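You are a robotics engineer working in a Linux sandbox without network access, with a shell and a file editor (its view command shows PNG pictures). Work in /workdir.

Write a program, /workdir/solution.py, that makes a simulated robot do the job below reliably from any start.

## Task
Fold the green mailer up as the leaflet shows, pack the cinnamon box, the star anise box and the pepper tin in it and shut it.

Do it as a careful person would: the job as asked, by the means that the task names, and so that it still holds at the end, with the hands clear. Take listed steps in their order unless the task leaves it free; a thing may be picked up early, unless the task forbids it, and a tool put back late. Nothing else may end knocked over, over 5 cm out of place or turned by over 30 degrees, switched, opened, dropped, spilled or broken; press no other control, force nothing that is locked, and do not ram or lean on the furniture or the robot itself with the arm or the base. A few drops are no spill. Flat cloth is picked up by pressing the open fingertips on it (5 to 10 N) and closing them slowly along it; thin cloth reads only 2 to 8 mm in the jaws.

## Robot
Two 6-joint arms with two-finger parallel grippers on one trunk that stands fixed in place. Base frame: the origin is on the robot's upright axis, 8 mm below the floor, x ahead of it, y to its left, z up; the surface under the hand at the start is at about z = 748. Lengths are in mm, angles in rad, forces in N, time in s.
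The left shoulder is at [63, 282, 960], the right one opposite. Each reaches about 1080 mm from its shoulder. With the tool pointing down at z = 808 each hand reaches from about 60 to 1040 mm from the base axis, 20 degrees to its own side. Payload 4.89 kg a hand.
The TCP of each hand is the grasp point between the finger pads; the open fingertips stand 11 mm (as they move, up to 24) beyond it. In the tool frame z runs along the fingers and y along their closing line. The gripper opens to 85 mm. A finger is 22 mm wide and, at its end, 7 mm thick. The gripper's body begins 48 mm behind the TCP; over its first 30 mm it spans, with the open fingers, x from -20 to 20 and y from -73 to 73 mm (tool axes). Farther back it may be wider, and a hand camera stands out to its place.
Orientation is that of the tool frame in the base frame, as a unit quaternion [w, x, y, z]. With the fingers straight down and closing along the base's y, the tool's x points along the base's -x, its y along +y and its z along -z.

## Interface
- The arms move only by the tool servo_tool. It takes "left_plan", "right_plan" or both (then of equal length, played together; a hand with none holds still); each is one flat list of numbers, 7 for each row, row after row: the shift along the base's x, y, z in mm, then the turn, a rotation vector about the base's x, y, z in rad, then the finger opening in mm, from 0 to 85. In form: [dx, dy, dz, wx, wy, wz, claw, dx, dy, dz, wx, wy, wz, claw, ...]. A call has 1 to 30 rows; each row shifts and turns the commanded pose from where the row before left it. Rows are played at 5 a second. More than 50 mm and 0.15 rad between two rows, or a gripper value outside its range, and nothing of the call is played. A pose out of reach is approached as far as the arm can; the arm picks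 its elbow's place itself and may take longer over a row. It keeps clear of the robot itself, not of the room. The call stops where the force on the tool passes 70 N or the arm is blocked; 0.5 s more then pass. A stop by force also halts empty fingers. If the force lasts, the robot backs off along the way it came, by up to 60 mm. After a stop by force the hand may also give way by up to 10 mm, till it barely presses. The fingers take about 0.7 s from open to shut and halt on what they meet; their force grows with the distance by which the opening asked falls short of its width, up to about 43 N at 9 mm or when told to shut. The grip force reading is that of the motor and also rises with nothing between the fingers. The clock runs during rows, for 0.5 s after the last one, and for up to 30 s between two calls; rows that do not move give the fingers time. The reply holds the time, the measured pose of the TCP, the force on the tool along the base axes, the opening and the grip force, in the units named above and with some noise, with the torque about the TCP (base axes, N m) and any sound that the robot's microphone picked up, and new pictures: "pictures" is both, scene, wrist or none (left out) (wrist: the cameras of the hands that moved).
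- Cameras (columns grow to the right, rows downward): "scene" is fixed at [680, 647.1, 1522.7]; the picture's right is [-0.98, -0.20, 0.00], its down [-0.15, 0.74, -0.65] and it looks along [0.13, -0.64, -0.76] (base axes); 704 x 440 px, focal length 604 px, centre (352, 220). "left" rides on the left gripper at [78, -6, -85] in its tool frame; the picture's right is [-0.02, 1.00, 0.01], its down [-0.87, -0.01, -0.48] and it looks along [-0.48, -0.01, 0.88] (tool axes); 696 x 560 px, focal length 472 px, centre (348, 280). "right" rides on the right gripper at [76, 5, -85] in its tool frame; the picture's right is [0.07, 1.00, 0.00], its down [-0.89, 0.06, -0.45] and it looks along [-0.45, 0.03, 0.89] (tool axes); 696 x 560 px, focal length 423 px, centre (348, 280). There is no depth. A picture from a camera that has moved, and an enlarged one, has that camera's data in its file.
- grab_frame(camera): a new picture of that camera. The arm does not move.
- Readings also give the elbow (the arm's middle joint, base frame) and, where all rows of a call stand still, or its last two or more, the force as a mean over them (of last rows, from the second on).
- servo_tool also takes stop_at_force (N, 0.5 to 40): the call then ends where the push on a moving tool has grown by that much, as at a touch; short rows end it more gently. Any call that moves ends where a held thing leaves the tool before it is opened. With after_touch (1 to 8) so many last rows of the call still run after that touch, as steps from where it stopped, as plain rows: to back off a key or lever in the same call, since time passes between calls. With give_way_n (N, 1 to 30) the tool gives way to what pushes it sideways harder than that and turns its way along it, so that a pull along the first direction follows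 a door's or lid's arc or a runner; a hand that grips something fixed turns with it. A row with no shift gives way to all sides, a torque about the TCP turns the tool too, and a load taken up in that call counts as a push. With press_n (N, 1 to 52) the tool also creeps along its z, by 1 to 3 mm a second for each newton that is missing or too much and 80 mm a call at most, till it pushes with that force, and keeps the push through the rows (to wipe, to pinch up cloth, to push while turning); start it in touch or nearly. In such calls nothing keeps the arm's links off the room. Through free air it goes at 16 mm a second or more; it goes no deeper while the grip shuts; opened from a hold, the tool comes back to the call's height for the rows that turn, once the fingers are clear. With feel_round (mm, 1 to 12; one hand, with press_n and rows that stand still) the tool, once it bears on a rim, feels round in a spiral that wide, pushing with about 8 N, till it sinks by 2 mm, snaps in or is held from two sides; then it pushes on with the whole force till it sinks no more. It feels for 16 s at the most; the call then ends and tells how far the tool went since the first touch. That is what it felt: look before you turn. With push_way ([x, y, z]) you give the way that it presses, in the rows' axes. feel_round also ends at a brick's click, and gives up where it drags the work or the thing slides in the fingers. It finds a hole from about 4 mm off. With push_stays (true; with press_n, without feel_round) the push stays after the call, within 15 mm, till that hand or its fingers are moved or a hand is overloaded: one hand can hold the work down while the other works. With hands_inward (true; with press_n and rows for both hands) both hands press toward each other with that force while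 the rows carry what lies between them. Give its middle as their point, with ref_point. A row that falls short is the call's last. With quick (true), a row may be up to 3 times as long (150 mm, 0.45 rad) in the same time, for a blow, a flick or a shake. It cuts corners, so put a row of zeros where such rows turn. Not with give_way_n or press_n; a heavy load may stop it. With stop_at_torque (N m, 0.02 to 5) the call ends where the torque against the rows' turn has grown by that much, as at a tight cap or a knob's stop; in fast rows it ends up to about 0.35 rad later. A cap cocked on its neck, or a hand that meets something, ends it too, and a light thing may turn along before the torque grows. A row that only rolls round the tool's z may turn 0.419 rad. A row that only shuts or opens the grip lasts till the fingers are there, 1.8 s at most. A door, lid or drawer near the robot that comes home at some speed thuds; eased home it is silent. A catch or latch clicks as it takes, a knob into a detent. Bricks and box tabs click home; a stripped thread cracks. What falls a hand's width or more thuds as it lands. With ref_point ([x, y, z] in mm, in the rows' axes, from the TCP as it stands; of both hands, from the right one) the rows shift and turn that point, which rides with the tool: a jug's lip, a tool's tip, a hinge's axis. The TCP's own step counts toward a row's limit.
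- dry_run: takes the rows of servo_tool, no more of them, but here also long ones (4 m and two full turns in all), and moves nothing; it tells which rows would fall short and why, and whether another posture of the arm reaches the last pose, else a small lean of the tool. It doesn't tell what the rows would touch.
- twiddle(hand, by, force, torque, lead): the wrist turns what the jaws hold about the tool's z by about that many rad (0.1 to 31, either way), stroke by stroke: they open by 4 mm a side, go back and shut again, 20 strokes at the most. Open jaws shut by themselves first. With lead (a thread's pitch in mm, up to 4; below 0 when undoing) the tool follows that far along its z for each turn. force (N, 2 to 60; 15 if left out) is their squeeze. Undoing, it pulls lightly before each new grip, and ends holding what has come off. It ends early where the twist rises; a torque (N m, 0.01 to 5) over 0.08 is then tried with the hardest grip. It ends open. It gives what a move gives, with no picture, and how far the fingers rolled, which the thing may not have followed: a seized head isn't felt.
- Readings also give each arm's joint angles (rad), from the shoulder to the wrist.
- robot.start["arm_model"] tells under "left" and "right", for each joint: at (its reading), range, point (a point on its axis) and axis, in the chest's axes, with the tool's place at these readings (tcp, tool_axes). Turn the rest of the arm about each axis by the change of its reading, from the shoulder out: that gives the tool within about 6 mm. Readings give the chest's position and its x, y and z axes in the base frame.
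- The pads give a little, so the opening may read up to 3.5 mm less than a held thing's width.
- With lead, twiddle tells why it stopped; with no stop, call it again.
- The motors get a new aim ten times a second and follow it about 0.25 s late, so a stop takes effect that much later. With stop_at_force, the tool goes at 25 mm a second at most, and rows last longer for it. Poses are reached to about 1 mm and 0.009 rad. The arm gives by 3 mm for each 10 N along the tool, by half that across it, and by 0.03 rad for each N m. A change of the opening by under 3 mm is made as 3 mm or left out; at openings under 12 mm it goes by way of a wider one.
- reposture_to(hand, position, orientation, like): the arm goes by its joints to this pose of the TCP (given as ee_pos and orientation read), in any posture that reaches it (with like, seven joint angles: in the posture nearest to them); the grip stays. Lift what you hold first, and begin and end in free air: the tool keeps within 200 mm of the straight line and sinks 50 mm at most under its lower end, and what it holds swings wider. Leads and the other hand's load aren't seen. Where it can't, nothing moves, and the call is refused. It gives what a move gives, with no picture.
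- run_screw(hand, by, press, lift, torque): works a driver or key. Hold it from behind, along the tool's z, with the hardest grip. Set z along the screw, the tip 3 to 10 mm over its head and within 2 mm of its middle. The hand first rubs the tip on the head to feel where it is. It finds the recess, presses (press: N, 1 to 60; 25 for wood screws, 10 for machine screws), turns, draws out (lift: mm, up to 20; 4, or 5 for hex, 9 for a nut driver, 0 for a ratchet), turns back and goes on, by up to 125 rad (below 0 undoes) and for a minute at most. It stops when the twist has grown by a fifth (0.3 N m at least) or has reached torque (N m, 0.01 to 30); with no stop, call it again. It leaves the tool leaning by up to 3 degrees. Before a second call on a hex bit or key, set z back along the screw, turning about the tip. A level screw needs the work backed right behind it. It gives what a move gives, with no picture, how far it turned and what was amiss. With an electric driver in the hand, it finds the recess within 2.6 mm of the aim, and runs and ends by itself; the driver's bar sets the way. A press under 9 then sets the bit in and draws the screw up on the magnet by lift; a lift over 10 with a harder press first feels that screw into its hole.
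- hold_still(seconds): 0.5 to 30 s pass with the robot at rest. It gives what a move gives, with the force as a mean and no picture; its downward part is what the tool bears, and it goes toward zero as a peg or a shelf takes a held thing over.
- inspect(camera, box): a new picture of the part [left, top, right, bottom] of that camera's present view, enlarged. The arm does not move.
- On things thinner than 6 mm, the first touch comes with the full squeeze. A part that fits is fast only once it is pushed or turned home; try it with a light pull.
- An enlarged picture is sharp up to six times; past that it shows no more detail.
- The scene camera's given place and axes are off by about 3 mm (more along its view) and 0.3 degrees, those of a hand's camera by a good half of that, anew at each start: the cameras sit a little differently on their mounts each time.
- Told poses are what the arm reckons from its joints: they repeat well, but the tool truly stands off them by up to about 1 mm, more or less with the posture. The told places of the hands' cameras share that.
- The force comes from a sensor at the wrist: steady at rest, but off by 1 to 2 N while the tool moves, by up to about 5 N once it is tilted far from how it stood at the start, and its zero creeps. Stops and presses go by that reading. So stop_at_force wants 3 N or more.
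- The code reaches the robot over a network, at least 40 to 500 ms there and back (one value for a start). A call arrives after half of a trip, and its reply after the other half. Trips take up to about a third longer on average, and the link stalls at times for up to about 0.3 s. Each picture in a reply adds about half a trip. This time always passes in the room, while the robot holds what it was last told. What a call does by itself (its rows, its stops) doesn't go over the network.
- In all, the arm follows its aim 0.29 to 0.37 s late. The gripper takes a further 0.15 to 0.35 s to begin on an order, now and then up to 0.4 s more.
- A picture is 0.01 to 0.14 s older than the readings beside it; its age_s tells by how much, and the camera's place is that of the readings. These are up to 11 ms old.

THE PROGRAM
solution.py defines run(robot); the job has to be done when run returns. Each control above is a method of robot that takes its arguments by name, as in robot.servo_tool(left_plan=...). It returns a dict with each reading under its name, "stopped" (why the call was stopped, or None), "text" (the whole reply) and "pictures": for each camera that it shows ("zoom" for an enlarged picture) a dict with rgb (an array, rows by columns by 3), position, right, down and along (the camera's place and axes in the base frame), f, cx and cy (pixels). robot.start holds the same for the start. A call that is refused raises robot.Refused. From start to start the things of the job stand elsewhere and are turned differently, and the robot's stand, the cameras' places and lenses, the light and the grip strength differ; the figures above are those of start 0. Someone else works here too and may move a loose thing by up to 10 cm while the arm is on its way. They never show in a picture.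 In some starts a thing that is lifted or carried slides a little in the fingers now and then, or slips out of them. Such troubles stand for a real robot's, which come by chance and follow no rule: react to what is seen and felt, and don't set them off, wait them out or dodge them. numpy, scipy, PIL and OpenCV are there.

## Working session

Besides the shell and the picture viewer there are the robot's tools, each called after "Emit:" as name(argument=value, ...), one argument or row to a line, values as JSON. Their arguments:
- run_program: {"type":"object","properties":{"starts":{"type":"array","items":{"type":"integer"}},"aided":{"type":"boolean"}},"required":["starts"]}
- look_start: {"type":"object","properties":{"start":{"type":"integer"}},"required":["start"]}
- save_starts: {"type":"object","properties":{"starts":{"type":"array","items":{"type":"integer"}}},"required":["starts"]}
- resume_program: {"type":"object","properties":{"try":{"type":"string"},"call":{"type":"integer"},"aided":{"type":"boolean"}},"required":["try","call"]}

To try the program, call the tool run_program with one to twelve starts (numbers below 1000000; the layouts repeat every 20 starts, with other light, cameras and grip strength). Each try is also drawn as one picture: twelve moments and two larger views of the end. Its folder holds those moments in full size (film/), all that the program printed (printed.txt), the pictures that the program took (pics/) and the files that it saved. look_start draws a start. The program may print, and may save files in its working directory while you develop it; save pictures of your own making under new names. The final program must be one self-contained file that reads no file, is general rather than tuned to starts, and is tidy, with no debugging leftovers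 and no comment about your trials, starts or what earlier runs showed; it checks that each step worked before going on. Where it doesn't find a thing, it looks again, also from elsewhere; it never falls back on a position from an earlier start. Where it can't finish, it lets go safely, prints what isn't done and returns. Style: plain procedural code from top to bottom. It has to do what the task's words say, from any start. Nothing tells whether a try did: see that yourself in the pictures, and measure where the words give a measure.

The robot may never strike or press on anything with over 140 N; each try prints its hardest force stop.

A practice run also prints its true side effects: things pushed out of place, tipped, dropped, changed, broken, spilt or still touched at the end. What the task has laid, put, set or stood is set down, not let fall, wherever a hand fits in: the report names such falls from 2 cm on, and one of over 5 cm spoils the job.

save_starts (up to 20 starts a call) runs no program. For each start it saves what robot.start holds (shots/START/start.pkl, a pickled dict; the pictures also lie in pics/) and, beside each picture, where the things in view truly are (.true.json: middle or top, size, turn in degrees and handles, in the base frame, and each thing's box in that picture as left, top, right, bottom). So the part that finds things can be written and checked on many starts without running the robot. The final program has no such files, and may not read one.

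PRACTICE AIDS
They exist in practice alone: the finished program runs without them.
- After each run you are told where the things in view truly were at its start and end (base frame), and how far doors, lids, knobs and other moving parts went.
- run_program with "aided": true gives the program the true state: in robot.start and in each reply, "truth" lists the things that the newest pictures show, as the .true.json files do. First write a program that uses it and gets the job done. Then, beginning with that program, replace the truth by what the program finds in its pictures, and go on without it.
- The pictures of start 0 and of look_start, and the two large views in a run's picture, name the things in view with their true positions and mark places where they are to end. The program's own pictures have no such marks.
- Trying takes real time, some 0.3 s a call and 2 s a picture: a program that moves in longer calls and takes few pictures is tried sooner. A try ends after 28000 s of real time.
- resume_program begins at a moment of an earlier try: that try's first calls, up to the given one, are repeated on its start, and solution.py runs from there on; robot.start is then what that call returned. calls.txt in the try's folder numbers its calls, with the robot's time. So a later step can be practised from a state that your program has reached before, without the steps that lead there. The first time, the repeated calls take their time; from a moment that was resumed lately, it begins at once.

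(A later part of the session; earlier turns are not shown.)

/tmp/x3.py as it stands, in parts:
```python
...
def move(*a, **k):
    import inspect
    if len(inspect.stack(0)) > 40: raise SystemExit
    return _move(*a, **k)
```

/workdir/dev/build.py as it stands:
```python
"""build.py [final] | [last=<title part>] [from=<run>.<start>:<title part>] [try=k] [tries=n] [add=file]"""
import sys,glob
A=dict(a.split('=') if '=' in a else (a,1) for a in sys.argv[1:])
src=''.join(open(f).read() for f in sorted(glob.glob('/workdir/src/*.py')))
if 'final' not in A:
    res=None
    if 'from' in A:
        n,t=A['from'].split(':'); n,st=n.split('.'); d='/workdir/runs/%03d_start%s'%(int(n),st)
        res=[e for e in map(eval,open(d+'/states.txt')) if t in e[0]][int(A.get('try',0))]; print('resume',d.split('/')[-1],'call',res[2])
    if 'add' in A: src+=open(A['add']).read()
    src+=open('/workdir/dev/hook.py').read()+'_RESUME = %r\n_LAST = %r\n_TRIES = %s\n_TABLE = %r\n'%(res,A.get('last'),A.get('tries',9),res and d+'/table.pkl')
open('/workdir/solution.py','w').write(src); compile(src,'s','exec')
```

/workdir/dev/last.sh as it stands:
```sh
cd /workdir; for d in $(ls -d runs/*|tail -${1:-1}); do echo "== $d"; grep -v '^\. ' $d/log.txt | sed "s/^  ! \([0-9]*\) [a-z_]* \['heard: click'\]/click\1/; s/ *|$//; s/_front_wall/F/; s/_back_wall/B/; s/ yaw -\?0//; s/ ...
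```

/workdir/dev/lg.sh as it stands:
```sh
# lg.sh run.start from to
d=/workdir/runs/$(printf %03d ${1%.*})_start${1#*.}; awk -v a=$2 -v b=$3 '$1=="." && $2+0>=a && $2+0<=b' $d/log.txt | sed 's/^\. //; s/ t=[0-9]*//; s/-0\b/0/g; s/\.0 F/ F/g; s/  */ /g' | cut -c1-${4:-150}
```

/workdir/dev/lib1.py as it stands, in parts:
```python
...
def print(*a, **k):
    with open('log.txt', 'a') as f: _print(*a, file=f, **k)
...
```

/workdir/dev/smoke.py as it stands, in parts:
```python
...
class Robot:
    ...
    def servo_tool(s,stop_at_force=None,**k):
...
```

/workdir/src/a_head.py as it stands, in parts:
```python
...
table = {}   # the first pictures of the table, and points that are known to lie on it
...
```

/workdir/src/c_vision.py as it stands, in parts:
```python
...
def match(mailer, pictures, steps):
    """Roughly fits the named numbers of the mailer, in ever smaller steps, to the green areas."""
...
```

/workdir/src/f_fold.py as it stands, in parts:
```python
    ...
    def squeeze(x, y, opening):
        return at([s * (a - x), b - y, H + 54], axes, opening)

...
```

```bash
cd /workdir; cat > dev/rollstat.py <<'EOF'
"""per roll_side: hinge angles after each phase"""
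import glob,re,sys
for d in sorted(glob.glob('/workdir/runs/*')):
    if int(d.split('/')[-1][:3])<int(sys.argv[1]): continue
    try: L=open(d+'/log.txt').read().split('\n')
    except Exception: continue
    st={}; cur=[]; abH=''
    for i,l in enumerate(L):
        m=re.search(r'abH \[(.*?)\]',l)
        if m: abH=' '.join('%.0f'%float(v) for v in m[1].split())
        if l.startswith('. '): st.update({k:int(v) for k,v in re.findall(r' (\w+)=(-?\d+)',l)})
        if re.match(r'\. \d+ roll_side:',l): cur.append((dict(st),l,'click' in L[i+1]))
        if l.startswith('roll_side') and cur:
            s='l' if '-1' in l[:12] else 'r'; S=s.upper(); sg=-1 if s=='l' else 1
            def at(k): 
                e=cur[k]; F=re.search(S+r'\[.*?F\[(.*?)\]',e[1]); return '%d/%d/%d'%(e[0].get(s+'ow',0),e[0].get(s+'wt',0),e[0].get(s+'iw',0))+('F%s'%F[1].split()[2] if F and k in(5,9) else '')
            b=re.search(r'box (\S+) (\S+) (\S+)',cur[5][1])
            if len(cur)>11: print(d.split('/')[-1].replace('_start','.')[1:],abH,s,'bw%d w%d'%(cur[4][0].get('bw',0),cur[4][0].get(s+'lw',0)),'e%d,%d'%(cur[5][0].get(s+'fe',0),cur[5][0].get(s+'be',0)),'dx%d'%(sg*int(b[1])) if b else '',*[at(k) for k in (5,8,9)],'ck',[k-9 for k,e in enumerate(cur) if e[2]])
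            cur=[]
EOF
python3 dev/rollstat.py 45
```

```text
45.2 90 57 61 l bw92 w0 e92,96 dx-4 80/6/35F-0 73/60/56 87/76/68F2 ck [9]
45.2 90 57 61 r bw90 w1 e94,94 dx-3 79/21/29F-1 79/74/40 88/90/48F2 ck [9]
45.21 94 56 54 l bw85 w0 e94,95 dx-41 13/10/84F-0 3/-1/45 3/-1/45F-1 ck []
45.21 94 56 54 l bw89 w0 e68,95 dx-3 1/7/56F-1 1/7/56 1/7/56F-0 ck []
45.21 94 56 54 l bw89 w2 e87,88 dx-3 1/8/60F-0 1/8/60 1/8/60F0 ck []
45.3 86 52 61 l bw91 w0 e93,94 dx-3 73/54/24F0 71/56/61 87/71/74F1 ck [9]
45.3 86 52 61 r bw91 w1 e92,95 dx-63 9/12/65F1 0/0/52 0/0/52F2 ck []
45.3 86 52 61 r bw91 w1 e92,95 dx0 1/11/64F0 1/0/64 1/0/64F2 ck []
45.3 86 52 61 r bw91 w1 e92,93 dx0 1/8/67F0 1/0/67 1/0/67F1 ck []
46.3  r bw90 w2 e99,99 dx-1 91/98/22F26 90/98/40 90/98/61F16 ck [8]
47.11 91 55 53 l bw93 w1 e94,96 dx0 90/67/32F36 90/88/53 90/99/59F13 ck [9]
47.11 91 55 53 r bw91 w1 e110,111 dx-1 91/94/12F29 90/96/44 90/99/58F14 ck [4]
47.12 90 54 57 l bw93 w1 e93,95 dx-2 90/66/31F29 88/78/62 88/87/77F2 ck [9]
47.12 90 54 57 r bw91 w1 e103,104 dx0 91/98/16F22 90/98/39 90/98/62F5 ck [8]
47.57 91 56 55 l bw92 w1 e96,97 dx-1 91/65/26F27 88/93/49 88/98/62F7 ck [5]
47.57 91 56 55 r bw91 w1 e99,100 dx-1 91/98/25F19 88/96/43 88/93/69F0 ck [5]
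47.7 81 56 58 l bw93 w1 e93,95 dx-1 90/67/33F38 88/86/57 88/98/62F15 ck [8]
47.7 81 56 58 r bw91 w1 e93,95 dx0 90/98/26F18 88/96/41 90/99/60F11 ck [8]
47.8 85 56 53 l bw92 w1 e105,104 dx-1 91/95/19F24 89/98/42 89/98/62F3 ck [8]
47.8 85 56 53 r bw91 w2 e95,97 dx0 89/98/26F15 88/96/40 88/96/62F2 ck [8]
48.100 94 53 52 l bw92 w0 e112,112 dx-2 91/90/17F30 88/98/44 88/98/61F7 ck [8]
48.100 94 53 52 r bw90 w1 e109,110 dx-1 91/92/18F29 90/98/43 90/98/61F6 ck [4]
48.101 94 56 55 l bw85 w2 e97,97 dx-3 91/92/26F23 88/94/46 88/94/66F4 ck [9]
48.101 94 56 55 r bw91 w1 e105,106 dx1 91/96/18F22 89/94/44 89/98/61F6 ck [4]
48.109 90 54 61 l bw91 w0 e99,99 dx-1 91/98/21F25 89/98/42 89/98/63F11 ck [3]
48.109 90 54 61 r bw91 w1 e108,109 dx-1 91/93/18F29 89/98/44 89/98/63F12 ck [9]
48.113 86 51 53 l bw91 w0 e99,99 dx0 91/98/25F21 88/96/43 88/98/62F4 ck [6]
48.113 86 51 53 r bw91 w3 e102,103 dx0 91/96/22F22 88/96/47 88/98/62F3 ck [4]
50.114 96 54 61 l bw92 w0 e107,107 dx-1 91/93/20F27 89/98/45 89/98/63F13 ck [9]
50.114 96 54 61 r bw90 w1 e100,100 dx0 91/98/25F22 88/94/45 88/87/78F1 ck [6]
50.115 90 52 53 l bw91 w0 e111,112 dx-1 91/94/11F33 88/97/44 88/80/86F8 ck [8]
50.115 90 52 53 r bw91 w2 e105,105 dx-1 91/96/18F30 88/95/48 88/98/62F8 ck [10]
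50.116 86 57 63 l bw92 w0 e93,95 dx0 90/98/27F18 88/96/40 88/96/67F8 ck [9]
50.116 86 57 63 r bw90 w1 e102,102 dx-2 91/98/17F27 89/97/41 89/97/62F16 ck [6]
50.118 85 51 52 l bw92 w0 e103,104 dx-2 91/96/18F26 87/98/42 89/98/61F6 ck [9]
50.118 85 51 52 r bw92 w2 e107,107 dx-1 91/96/14F27 88/98/42 88/98/61F4 ck [3]
50.119 95 56 59 l bw92 w0 e108,109 dx-1 91/95/14F31 90/98/42 90/98/61F14 ck [8]
50.119 95 56 59 r bw91 w1 e108,108 dx0 91/95/15F28 90/98/41 90/98/62F-1 ck [10]
50.124 90 52 54 l bw86 w2 e109,104 dx-1 91/88/17F28 89/95/45 89/95/64F-0 ck [4]
50.124 90 52 54 r bw91 w1 e103,104 dx0 91/98/14F26 90/99/38 90/99/58F13 ck [5]
50.130 86 50 52 l bw90 w0 e100,99 dx-3 91/98/23F22 88/92/49 88/98/61F6 ck [9]
50.130 86 50 52 r bw90 w2 e96,96 dx0 91/98/29F17 89/96/42 89/99/58F6 ck [4]
55.114 96 54 61 l bw90 w0 e104,104 dx0 91/96/18F24 90/98/42 90/98/63F12 ck [8]
55.114 96 54 61 r bw90 w6 e94,96 dx-2 90/98/25F22 89/96/46 89/98/63F13 ck [8]
55.117 91 56 55 l bw86 w3 e112,104 dx-1 91/86/19F23 90/94/45 90/97/61F10 ck [8]
55.117 91 56 55 r bw91 w1 e93,95 dx-1 90/98/24F18 88/98/41 88/98/62F8 ck [4]
55.118 85 51 52 l bw91 w0 e109,110 dx-1 91/94/15F29 89/98/44 89/98/61F5 ck [8]
55.118 85 51 52 r bw91 w1 e104,105 dx-1 91/98/16F24 89/97/41 89/97/59F9 ck [10]
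55.121 94 56 55 l bw86 w2 e111,103 dx-1 91/86/20F26 88/94/47 88/96/65F4 ck [5]
55.121 94 56 55 r bw91 w1 e104,103 dx0 91/96/20F24 88/98/42 88/98/61F9 ck [3]
60.222 91 57 62 l bw93 w0 e106,107 dx0 91/94/17F26 89/98/41 89/98/63F14 ck [8]
60.222 91 57 62 r bw91 w1 e94,94 dx0 89/98/28F16 88/94/44 88/98/62F10 ck [8]
60.227 81 56 58 l bw79 w7 e116,98 dx-1 91/74/28F32 88/76/68 88/72/94F1 ck []
```

```bash
cd /workdir
python3 dev/build.py "from=60.227:lock the left" "last=lock the left" tries=2
```

```text
resume 060_start227 call 201
```

Emit:
resume_program(
  try="060_start227",
  call=201,
  aided=true,
)

```text
start 227: the program ran to its end; ended at 607 s after 31 calls; force stops 0; side effects: none; picture: runs/061_start227/film.png
truly, at the start (base frame, mm): green mailer middle [437.0, 43.0, 745.0], turned -99.0 degrees; cinnamon box middle [435.0, 343.0, 753.0], turned 153.0 degrees; green mailer inside top [441.0, 43.0, 747.0], turned -99.0 degrees; star anise box middle [346.0, 267.0, 753.0], turned -74.0 degrees; pepper tin middle [390.0, -273.0, 753.0], turned -78.0 degrees; green mailer right lid wing middle [589.0, -73.0, 745.0], turned to 0.0 degrees (shut 90.0, open 0.0); green mailer right back ear middle [503.0, -70.0, 745.0], turned to 0.0 degrees (shut 90.0, open 0.0); green mailer lid middle [603.0, 16.0, 745.0], turned to -0.0 degrees (shut 90.0, open 0.0); green mailer back wall middle [521.0, 30.0, 745.0], turned to -0.0 degrees (shut 90.0, open 0.0); green mailer right outer wall middle [419.0, -65.0, 745.0], turned to -0.0 degrees (shut 90.0, open 0.0); green mailer right wall top middle [414.0, -97.0, 745.0], turned to -0.0 degrees (shut 90.0, open 0.0); mailer leaflet middle [800.0, -100.0, 876.0], turned -99.0 degrees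; green mailer right inner wall middle [409.0, -128.0, 745.0], turned to -0.0 degrees (shut 90.0, open 0.0); green mailer tuck flap middle [681.0, 4.0, 745.0], turned to -0.0 degrees (shut 90.0, open 0.0); green mailer left inner wall middle [465.0, 215.0, 745.0], turned to -0.0 degrees (shut 90.0, open 0.0); green mailer left lid wing middle [618.0, 106.0, 745.0], turned to 0.0 degrees (shut 90.0, open 0.0)
truly, at the end (base frame, mm): green mailer middle [453.0, 20.0, 745.0], turned -93.0 degrees; cinnamon box middle [435.0, 343.0, 753.0], turned 153.0 degrees; green mailer inside top [457.0, 20.0, 747.0], turned -93.0 degrees; star anise box middle [559.0, 354.0, 753.0], turned 0.0 degrees; pepper tin middle [481.0, -315.0, 753.0], turned -78.0 degrees; green mailer right lid wing middle [507.0, -73.0, 858.0], turned to 1.3 degrees (shut 90.0, open 0.0); green mailer left lid wing middle [514.0, 108.0, 858.0], turned to 3.7 degrees (shut 90.0, open 0.0); green mailer tuck flap middle [513.0, 17.0, 937.0], turned to 0.0 degrees (shut 90.0, open 0.0); green mailer left wall top middle [456.0, 97.0, 803.0], turned to 94.9 degrees (shut 90.0, open 0.0); green mailer lid middle [511.0, 18.0, 858.0], turned to -0.0 degrees (shut 90.0, open 0.0); green mailer right front ear middle [418.0, -54.0, 773.0], turned to 94.2 degrees (shut 90.0, open 0.0); green mailer left outer wall middle [456.0, 101.0, 774.0], turned to 89.5 degrees (shut 90.0, open 0.0); green mailer left inner wall middle [456.0, 94.0, 774.0], turned to 84.4 degrees (shut 90.0, open 0.0); green mailer right back ear middle [482.0, -55.0, 773.0], turned to 96.5 degrees (shut 90.0, open 0.0); green mailer right inner wall middle [445.0, -153.0, 746.0], turned to -0.0 degrees (shut 90.0, open 0.0); green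 mailer left back ear middle [488.0, 96.0, 773.0], turned to 89.5 degrees (shut 90.0, open 0.0)
truly, parts that move: green mailer right lid wing turns from 90 (shut) to 0 (open) degrees: 0 at the start, 0 to 7.1 on the way, 1.3 at the end; green mailer right back ear turns from 90 (shut) to 0 (open) degrees: 0 at the start, -46.4 to 172 on the way, 96.5 at the end; green mailer lid turns from 90 (shut) to 0 (open) degrees: -0 at the start, -0.1 to 6.6 on the way, -0 at the end; green mailer back wall turns from 90 (shut) to 0 (open) degrees: -0 at the start, -0 to 152.7 on the way, 88.6 at the end; green mailer right outer wall turns from 90 (shut) to 0 (open) degrees: -0 at the start, -0 to 1.4 on the way, 0.4 at the end; green mailer right wall top turns from 90 (shut) to 0 (open) degrees: -0 at the start, -0 to -0 on the way, 0 at the end; green mailer right inner wall turns from 90 (shut) to 0 (open) degrees: -0 at the start, -0 to -0 on the way, -0 at the end; green mailer tuck flap turns from 90 (shut) to 0 (open) degrees: -0 at the start, -0 to -0 on the way, 0 at the end
```

```bash
cd /workdir && sh dev/last.sh 1;  sh dev/lg.sh 61.227 232 262 | sed 's/R\[[^]]*\] w[0-9.]* //' | cut -c1-120; cat > solution.py <<'EOF'
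def run(robot):
    r=robot.start
    def show(r):
        print(r['stopped'] and r['stopped'][:60],r['right_gripper_width'],r['left_gripper_width'],r['right_grasp_force'],r['right_ft_force'],[(t['name'][13:24],t['now']) for t in r.get('truth',[]) if 'now' in t and 'right' in t['name'] and 'wall' in t['name']])
    show(r)
    for o in (10.5,10.5,5,5):
        show(robot.servo_tool(right_plan=[0,0,0.1,0,0,0,o]+[0,0,0,0,0,0,o]*7,left_plan=[0]*56))
EOF
```

```text
== runs/061_start227
click224;roll_side -1 @201 bw=89 fw=90 lbe=90 lfe=89 liw=84 low=90 rbe=97 rfe=94 lwt=95;end t=606;
```

Emit:
resume_program(
  try="059_start222",
  call=316,
  aided=true,
)

```text
start 222: the program ran to its end; ended at 754 s after 4 calls; force stops 0; side effects: spice mailer front is still touched; spice mailer right side is still touched; spice mailer right roll is still touched; spice mailer right inner is still touched; picture: runs/062_start222/film.png
truly, at the start (base frame, mm): green mailer middle [685.0, 19.0, 738.0], turned -55.0 degrees; cinnamon box middle [674.0, -313.0, 746.0], turned 80.0 degrees; green mailer inside top [688.0, 21.0, 739.0], turned -55.0 degrees; star anise box middle [550.0, 256.0, 746.0], turned 27.0 degrees; pepper tin middle [645.0, 316.0, 745.0], turned -60.0 degrees; green mailer right front ear middle [678.0, -122.0, 738.0], turned to -0.0 degrees (shut 90.0, open 0.0); green mailer right inner wall middle [792.0, -136.0, 738.0], turned to -0.0 degrees (shut 90.0, open 0.0); green mailer right wall top middle [773.0, -109.0, 738.0], turned to -0.0 degrees (shut 90.0, open 0.0); green mailer left inner wall middle [577.0, 174.0, 738.0], turned to -0.0 degrees (shut 90.0, open 0.0); green mailer right outer wall middle [754.0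, -81.0, 738.0], turned to -0.0 degrees (shut 90.0, open 0.0); green mailer left wall top middle [596.0, 146.0, 738.0], turned to -0.0 degrees (shut 90.0, open 0.0); green mailer front wall middle [613.0, -31.0, 738.0], turned to 0.0 degrees (shut 90.0, open 0.0); green mailer left back ear middle [691.0, 159.0, 738.0], turned to 0.0 degrees (shut 90.0, open 0.0); green mailer left outer wall middle [615.0, 118.0, 738.0], turned to -0.0 degrees (shut 90.0, open 0.0); green mailer left lid wing middle [769.0, 202.0, 738.0], turned to 0.0 degrees (shut 90.0, open 0.0); green mailer right back ear middle [819.0, -24.0, 738.0], turned to 0.0 degrees (shut 90.0, open 0.0)
truly, at the end (base frame, mm): green mailer middle [627.0, 39.0, 738.0], turned -90.0 degrees; cinnamon box middle [767.0, -331.0, 746.0], turned 0.0 degrees; green mailer inside top [632.0, 38.0, 739.0], turned -90.0 degrees; star anise box middle [766.0, 369.0, 746.0], turned 0.0 degrees; pepper tin middle [646.0, 369.0, 745.0], turned -60.0 degrees; green mailer right wall top middle [627.0, -65.0, 802.0], turned to 6.0 degrees (shut 90.0, open 0.0); green mailer right inner wall middle [627.0, -37.0, 795.0], turned to 114.6 degrees (shut 90.0, open 0.0); green mailer right outer wall middle [627.0, -58.0, 768.0], turned to 78.2 degrees (shut 90.0, open 0.0); green mailer right front ear middle [595.0, -49.0, 767.0], turned to 88.6 degrees (shut 90.0, open 0.0); green mailer front wall middle [571.0, 39.0, 768.0], turned to 89.8 degrees (shut 90.0, open 0.0); green mailer right back ear middle [659.0, -49.0, 767.0], turned to 88.7 degrees (shut 90.0, open 0.0); green mailer left front ear middle [595.0, 126.0, 767.0], turned to 89.5 degrees (shut 90.0, open 0.0); green mailer left inner wall middle [627.0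, 122.0, 769.0], turned to 84.7 degrees (shut 90.0, open 0.0); green mailer left wall top middle [627.0, 126.0, 799.0], turned to 94.6 degrees (shut 90.0, open 0.0); green mailer left outer wall middle [627.0, 129.0, 769.0], turned to 89.6 degrees (shut 90.0, open 0.0); green mailer right lid wing middle [682.0, -63.0, 855.0], turned to 0.9 degrees (shut 90.0, open 0.0)
truly, parts that move: green mailer right front ear turns from 90 (shut) to 0 (open) degrees: -0 at the start, -14.3 to 172 on the way, 88.6 at the end; green mailer right inner wall turns from 90 (shut) to 0 (open) degrees: -0 at the start, -0 to 115.5 on the way, 114.6 at the end; green mailer right wall top turns from 90 (shut) to 0 (open) degrees: -0 at the start, -0 to 12.7 on the way, 6 at the end; green mailer left inner wall turns from 90 (shut) to 0 (open) degrees: -0 at the start, -0 to 109.1 on the way, 84.7 at the end; green mailer right outer wall turns from 90 (shut) to 0 (open) degrees: -0 at the start, -0.1 to 90.5 on the way, 78.2 at the end; green mailer left wall top turns from 90 (shut) to 0 (open) degrees: -0 at the start, -0.4 to 98.3 on the way, 94.6 at the end; green mailer front wall turns from 90 (shut) to 0 (open) degrees: 0 at the start, 0 to 143.3 on the way, 89.8 at the end; green mailer left back ear turns from 90 (shut) to 0 (open) degrees: 0 at the start, -41.8 to 172 on the way, 89.5 at the end
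stopped in row 5 (right hand): the held thing left the tool; 35.2 2.7 14.3 [1.4, 0.0, 2.3] [('right wall ', 6.1), ('right inner', 114.5), ('right outer', 78.2)]
None 35.2 2.7 13.1 [1.2, -0.9, 0.4] [('right wall ', 6.1), ('right inner', 114.6), ('right outer', 78.2)]
None 35.2 2.7 13.7 [1.2, -1.2, 0.4] [('right wall ', 6.0), ('right inner', 114.6), ('right outer', 78.2)]
None 35.2 2.7 13.4 [1.2, -1.2, 0.4] [('right wall ', 6.0), ('right inner', 114.6), ('right outer', 78.2)]
None 35.2 2.7 13.6 [1.2, -1.1, 0.5] [('right wall ', 6.0), ('right inner', 114.6), ('right outer', 78.2)]
```

```bash
cd /workdir && ls && ls dev src && wc -l src/*.py
```

```text
dev
pics
runs
shots
solution.py
src
start0
dev:
armcheck.py
bench_blank.py
bench_spice.py
bench_start.py
bs_show.py
build.py
drop.sh
e1.py
e10.py
e11.py
e12.py
e13.py
e2.py
e3.py
e4.py
e5.py
e6.py
e7.py
e8.py
e9.py
final_v1.py
final_v2.py
hook.py
kin.py
l.png
last.sh
layouts.py
lg.sh
lib0.py
lib1.py
m0.png
m1.png
mont.py
odd.sh
off.py
rect.py
rep.py
rollstat.py
s_lid.py
s_pack.py
s_sides.py
s_walls.py
smoke.py
snaps.py
truth.py
v.png
vt1.py
vt2.py
x1.py
x2.py

src:
a_head.py
b_motion.py
c_vision.py
d_place.py
e_spices.py
f_fold.py
g_run.py
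  137 src/a_head.py
  182 src/b_motion.py
  241 src/c_vision.py
  114 src/d_place.py
  250 src/e_spices.py
  332 src/f_fold.py
   66 src/g_run.py
 1322 total
```

```bash
cd /workdir && cat src/a_head.py src/b_motion.py
```

```text
"""Folds the green mailer as its leaflet shows, packs the three spices in it and shuts it.

Most places are given in the mailer's frame: its origin lies on the table under the middle of the
base, X points to the right, Y toward the lid and Z up. The base is 2a long and 2b wide, the walls
are H high. A side s is 1 for right and -1 for left. Lengths are in mm, angles in degrees.
A pose is (TCP position, tool axes, opening) in the robot's base frame.
"""
import re

import cv2
import numpy as np
from scipy.spatial.transform import Rotation

X, Y, Z = np.eye(3)
SIDES = {1: 'right', -1: 'left'}
HINGES = ['front wall', 'back wall', 'lid', 'tuck flap'] + [
    f'{side} {part}' for side in SIDES.values()
    for part in ('front ear', 'back ear', 'outer wall', 'wall top', 'inner wall', 'lid wing')]
ANISE, TIN, CINNAMON = 'star anise box', 'pepper tin', 'cinnamon box'
LOOKS = {ANISE: ('red', 52, 40), TIN: ('bright', 46, 46), CINNAMON: ('yellow', 75, 30)}
MOUNTING = {(side, k): spread for side in SIDES.values() for k, spread in enumerate([2, 2, 3, 0.2, 0.2, 0.2])}
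BLANK = {'x': 30, 'y': 30, 'yaw': 10, 'a': 8, 'b': 5, 'H': 5, **MOUNTING}
FINGERTIPS = np.array([[x * i, y * j, z] for x, y, z in ((11, 6.5, 0), (6.5, 12.5, -7))
                       for i in (1, -1) for j in (1, -1)])

link = {}    # the robot, its last reply and what it has heard
aim = {}     # the commanded pose of each hand
box = {}     # the mailer's place, sizes and hinge angles, and the hand cameras' mounting errors
site = {}    # where the mailer is to stand while it is folded
spices = {}  # the place and size of each spice
table = {}   # the first pictures of the table, and points that are known to lie on it


# ---------------------------------------------------------------- geometry

def unit(v):
    return np.asarray(v, float) / np.linalg.norm(v)


def cs(angle):
    """Cosine and sine."""
    return np.cos(np.radians(angle)), np.sin(np.radians(angle))


def toward(s, angle):
    """The direction that rises by an angle from pointing out to a side."""
    return cs(angle)[0] * s * X + cs(angle)[1] * Z


def rot(axis, angle):
    return cv2.Rodrigues(axis * np.radians(angle))[0]


def wrap(angle, period=360):
    return (angle + period / 2) % period - period / 2


def on_side(s, **angles):
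    return {f"{SIDES[s]} {part.replace('_', ' ')}": angle for part, angle in angles.items()}


def sizes():
    return box['a'], box['b'], box['H']


def frame(thing):
    return np.array([thing['x'], thing['y'], thing['z']]), rot(Z, thing['yaw'])


def to_base(points, thing):
    origin, axes = frame(thing)
    return origin + np.asarray(points, float) @ axes.T


def from_base(points, thing):
    origin, axes = frame(thing)
    return (points - origin) @ axes


def panels(a, b, H):
    """The flat blank: name, parent, outward direction, distance of the hinge, outline."""
    wall, lid, flap, wing = a - 3.6, a - 11, a - 16.5, H - 9.5
    y1 = b + H
    y2 = y1 + 2 * b - 3.5
    y3 = y2 + H - 6
    x1, x2, x3 = a + H, a + H + 7.3, a + 2 * H + 5.2

    def across(half):
        return half + [(-x, y) for x, y in half[::-1]]

    def along(half):
        return half + [(x, -y) for x, y in half[::-1]]

    ear = np.array([(wall, b + 2), (wall + b - 5, b + 2), (wall + b - 5, y1 - 17),
                    (wall + 24, y1 - 3.5), (wall, y1 - 2)])
    result = [('base', None, Y, 0, across([(a, -b), (a, b)])),
              ('front wall', 'base', -Y, b, across([(wall, -b), (wall, -y1)])),
              ('back wall', 'base', Y, b, across([(wall, b), (wall, y1)])),
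              ('lid', 'back wall', Y, y1, across([(lid, y1), (lid, y2)])),
              ('tuck flap', 'lid', Y, y2, across([(flap, y2), (flap, y3 - 20), (flap - 20, y3)]))]
    for s, side in SIDES.items():
        for part, parent, hinge, outline in (
                ('front ear', 'front wall', wall, ear * [1, -1]),
                ('back ear', 'back wall', wall, ear),
                ('lid wing', 'lid', lid, [(lid, y1), (lid + 8, y1 + 15), (lid + 20, y1 + 28),
                                          (lid + wing, y1 + wing), (lid + wing, y2 - 23), (lid, y2 - 6)]),
                ('outer wall', 'base', a, along([(a, b + 1.3), (x1, b + 1.3)])),
                ('wall top', f'{side} outer wall', x1, along([(x1, b - 2.7), (x2, b - 2.7)])),
                ('inner wall', f'{side} wall top', x2, along([(x2, b - 2.7), (x3, b - 6)]))):
            result.append((f'{side} {part}', parent, s * X, hinge, np.multiply(outline, [s, 1])))
    return result


def mailer_faces(mailer):
    """The outlines of the card's panels in the base frame, folded by the hinge angles."""
    origin, axes = frame(mailer)
    placed, faces = {None: (origin + 1.5 * Z, axes)}, []
    for name, parent, out, distance, outline in panels(mailer['a'], mailer['b'], mailer['H']):
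        origin, axes = placed[parent]
        folded = axes @ rot(np.array([out[1], -out[0], 0]), mailer.get(name, 0))
        placed[name] = origin + (axes - folded) @ out * distance, folded
        faces.append(placed[name][0] + outline @ folded[:, :2].T)
    return faces


def carton_faces(carton):
    half = [carton['length'] / 2, carton['width'] / 2, carton['height']]
    corners = to_base([np.multiply((x, y, z), half) for z in (0, 1)
                       for x, y in ((1, 1), (1, -1), (-1, -1), (-1, 1))], carton)
    return [corners[4:]] + [corners[[i, (i + 1) % 4, (i + 1) % 4 + 4, i + 4]] for i in range(4)]


def tin_faces(tin):
    c, n = cs(np.arange(0, 360, 15))
    return [to_base(np.c_[c, n, 0 * c] * tin['width'] / 2 + tin['height'] * Z, tin)]


# ---------------------------------------------------------------- moving

def call(control, **arguments):
    reply = link['reply'] = getattr(link['robot'], control)(**arguments)
    link['clicks'] += len(re.findall(r'heard:.*click', reply['text']))
    return reply


def reading(s, name):
    return np.array(link['reply'][f'{SIDES[s]}_{name}'], float)


def measured(s):
    axes = Rotation.from_quat(np.roll(reading(s, 'orientation'), -1)).as_matrix()
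    return reading(s, 'ee_pos'), axes, float(np.clip(reading(s, 'gripper_width'), 0, 85))


def force(s):
    return reading(s, 'ft_force') @ frame(box)[1]


def finger_length(opening):
    """How far the fingertips stand beyond the TCP."""
    return np.sqrt(57.5 ** 2 - (opening / 2 - 5.5) ** 2) - 33


def fingertips(s):
    """Where the middle between a hand's fingertips is, in the mailer's frame."""
    position, axes, opening = measured(s)
    return from_base(position + axes[:, 2] * finger_length(opening), box)


def from_shoulder(s, place):
    """The way, seen from above, from the upright axis of an arm to a place."""
    return (place - [60, -s * 420, 0]) * [1, 1, 0]


def strain(s, pose):
    """How far a pose takes the wrist too near to the arm's upright axis or too far from it."""
    distance = np.linalg.norm(from_shoulder(s, pose[0] - 245 * pose[1][:, 2]))
    return max(300 - distance, distance - 885, 0)


def tool(s, out, back, camera):
    """Tool axes of a hand that leans outward and backward, its camera outside (0) or in front (-90)."""
    z = -unit([s * np.tan(np.radians(out)), np.tan(np.radians(back)), 1])
    c, n = cs(camera)
    x = Rotation.align_vectors([z], [-Z])[0].apply([s * c, n, 0])
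    return np.column_stack([x, np.cross(z, x), z])


def at(tips, axes, opening=0, thing=box):
    """The pose that puts the middle between the fingertips at a place in a thing's frame."""
    axes = frame(thing)[1] @ axes
    return to_base(tips, thing) - axes[:, 2] * finger_length(opening), axes, opening


def viewing(s, target, distance, camera=-90, out=0, back=25):
    """The pose from which a hand's camera looks at a point of the base frame; far points are seen aslant."""
    axes = rot(Z, -90) @ tool(s, out, back - np.interp(target[0], [450, 900], [0, 30]), camera)
    return target - axes @ ([77, 0, -85] + distance * np.array([-0.47, 0, 0.88])), axes, 85


def shifted(s, shift):
    return aim[s][0] + frame(box)[1] @ shift, aim[s][1], aim[s][2]


def opened(s, opening):
    return aim[s][0], aim[s][1], opening


def extent(axes, direction):
    """How far the shut fingertips reach in a direction."""
    return (FINGERTIPS @ (direction @ axes)).max()


def behind(hinge, flat, upright, angle, radius, axes):
    """The pose in which the shut fingertips touch the back of a panel folded by an angle."""
    c, n = cs(angle)
    way = c * upright - n * flat
    tips = hinge + radius * (c * flat + n * upright) - way * (1.5 + extent(axes, way))
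    tips[2] = max(tips[2], 1.5 + extent(axes, -Z))
    return at(tips, axes)


def move(ways, step=45, wait=0, carrying=False, **options):
    """Takes one hand or both through their poses, in rows of at most step mm, then waits some rows.
    Gives False where an awaited touch or the loss of a carried thing has cut the way short."""
    ways = {s: way if isinstance(way, list) else [way] for s, way in ways.items()}
    rows, last = [], {s: aim[s] for s in ways}
    for leg in range(max(map(len, ways.values()))):
        goal = {s: way[min(leg, len(way) - 1)] for s, way in ways.items()}
        change = {s: np.r_[goal[s][0] - last[s][0], Rotation.from_matrix(goal[s][1] @ last[s][1].T).as_rotvec()]
                  for s in ways}
        count = 1 + int(max(max(np.linalg.norm(c[:3]) / step, np.linalg.norm(c[3:]) / 0.14) for c in change.values()))
        rows += [(leg, {s: [*change[s] / count, goal[s][2]] for s in ways})] * count
        last = goal
    rows += [(leg, {s: [0] * 6 + [last[s][2]] for s in ways})] * wait
    for first in range(0, len(rows), 30):
        part = rows[first:first + 30]
        reply = call('servo_tool', **{f'{SIDES[s]}_plan': [float(v) for _, row in part for v in row[s]] for s in ways},
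                     **options)
        stopped = reply['stopped']
        if not stopped and 'out of reach' not in reply['text']:
            continue
        remaining = {s: [aim[s]] for s in SIDES}
        for s in SIDES:
            aim[s] = measured(s)[:2] + (last.get(s, aim[s])[2],)
        if stopped and 'left the tool' in stopped:
            if carrying:
                return False
            leg = part[:int(re.search(r'row (\d+)', stopped + ' row 30')[1])][-1][0]
            remaining.update({s: way[min(leg, len(way) - 1):] for s, way in ways.items()})
            return move(remaining, step, wait, **options)
        if stopped and 'stop_at_force' in options:
            return False
        if stopped or max(np.linalg.norm(aim[s][0] - last[s][0]) for s in ways) > 20:
            raise RuntimeError(stopped or 'a pose is out of reach')
        return True
    aim.update(last)
    return True


def snapshots(sides):
    return [picture for s in sides for picture in pictures_of(link['robot'].grab_frame(camera=SIDES[s]))]


def press(places, newtons):
    """Presses fingertips on the flat card; places holds (x, y, tool axes, opening) for each hand."""
    move({s: at([x, y, 9 + extent(axes, -Z)], axes, opening) for s, (x, y, axes, opening) in places.items()},
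         step=25, wait=2)
    unloaded = {s: force(s)[2] for s in places}
    depth = dict.fromkeys(places, min(12, 5 + newtons / 4))
    for _ in range(5):
        move({s: shifted(s, -depth[s] * Z) for s in places}, step=2, wait=2)
        missing = {s: newtons + unloaded[s] - force(s)[2] for s in places}
        if max(missing.values()) < 3:
            return
        depth = {s: np.clip(missing[s] / 2.8, 0, 10) for s in places}
    if max(missing.values()) > newtons / 2:
        raise RuntimeError('the fingers found nothing to press on')


def prise(s, hinge, out, length, axes, newtons, angle):
    """Lifts a flat panel by pushing on its cut edge while the other hand holds the card against that."""
    def edge(fold, radius, lower=3):
        c, n = cs(fold)
        return at(hinge + (radius * c + 1.5 * n + 11) * out + (radius * n - 1.5 * c - lower) * Z, axes)

    move({s: at(hinge + (length + 17) * out + 6 * Z, axes)}, step=25, wait=2)
    unloaded = force(s)
    move({s: [edge(0, length + 6, -1.2), edge(0, length + 1, -1.2), edge(0, length + 1)]}, step=1.5)
    depth, more = 0, 4
    for _ in range(6):
        depth += more
        move({s: edge(0, length - depth), -s: shifted(-s, 0.8 * more * out)}, step=2, wait=2)
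        missing = newtons - (force(s) - unloaded) @ out
        if missing < 2:
            break
        more = min(4, missing / 3.5)
    move({s: [edge(fold, length - depth + 3 * cs(fold)[1]) for fold in np.linspace(0, angle, 9)[1:]]}, step=4, wait=2)
    move({s: [edge(angle, length + 8), edge(angle - 10, length + 18)], -s: shifted(-s, -0.8 * depth * out)}, step=6)


def withdraw():
    """Sets down and lets go of whatever is held, and draws both hands back as far as they will go."""
    for s in SIDES:
        aim[s] = measured(s)[:2] + (aim[s][2],)
        try:
            if reading(s, 'gripper_width') > aim[s][2] + 1.2 > 20:
                move({s: shifted(s, -fingertips(s)[2] * Z)}, step=5, stop_at_force=4)
            if fingertips(s)[2] < 2 * box['H'] + 2 * box['b']:
                move({s: opened(s, min(measured(s)[2] + 12, 85))}, wait=3)
                move({s: (aim[s][0] - 70 * aim[s][1][:, 2], *aim[s][1:])}, step=10)
        except (RuntimeError, link['robot'].Refused) as trouble:
            print(f'Trouble in drawing the {SIDES[s]} hand back: {trouble}')


def rise(sides, height):
    move({s: shifted(s, max(height - fingertips(s)[2], 0) * Z) for s in sides}, step=15)
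```

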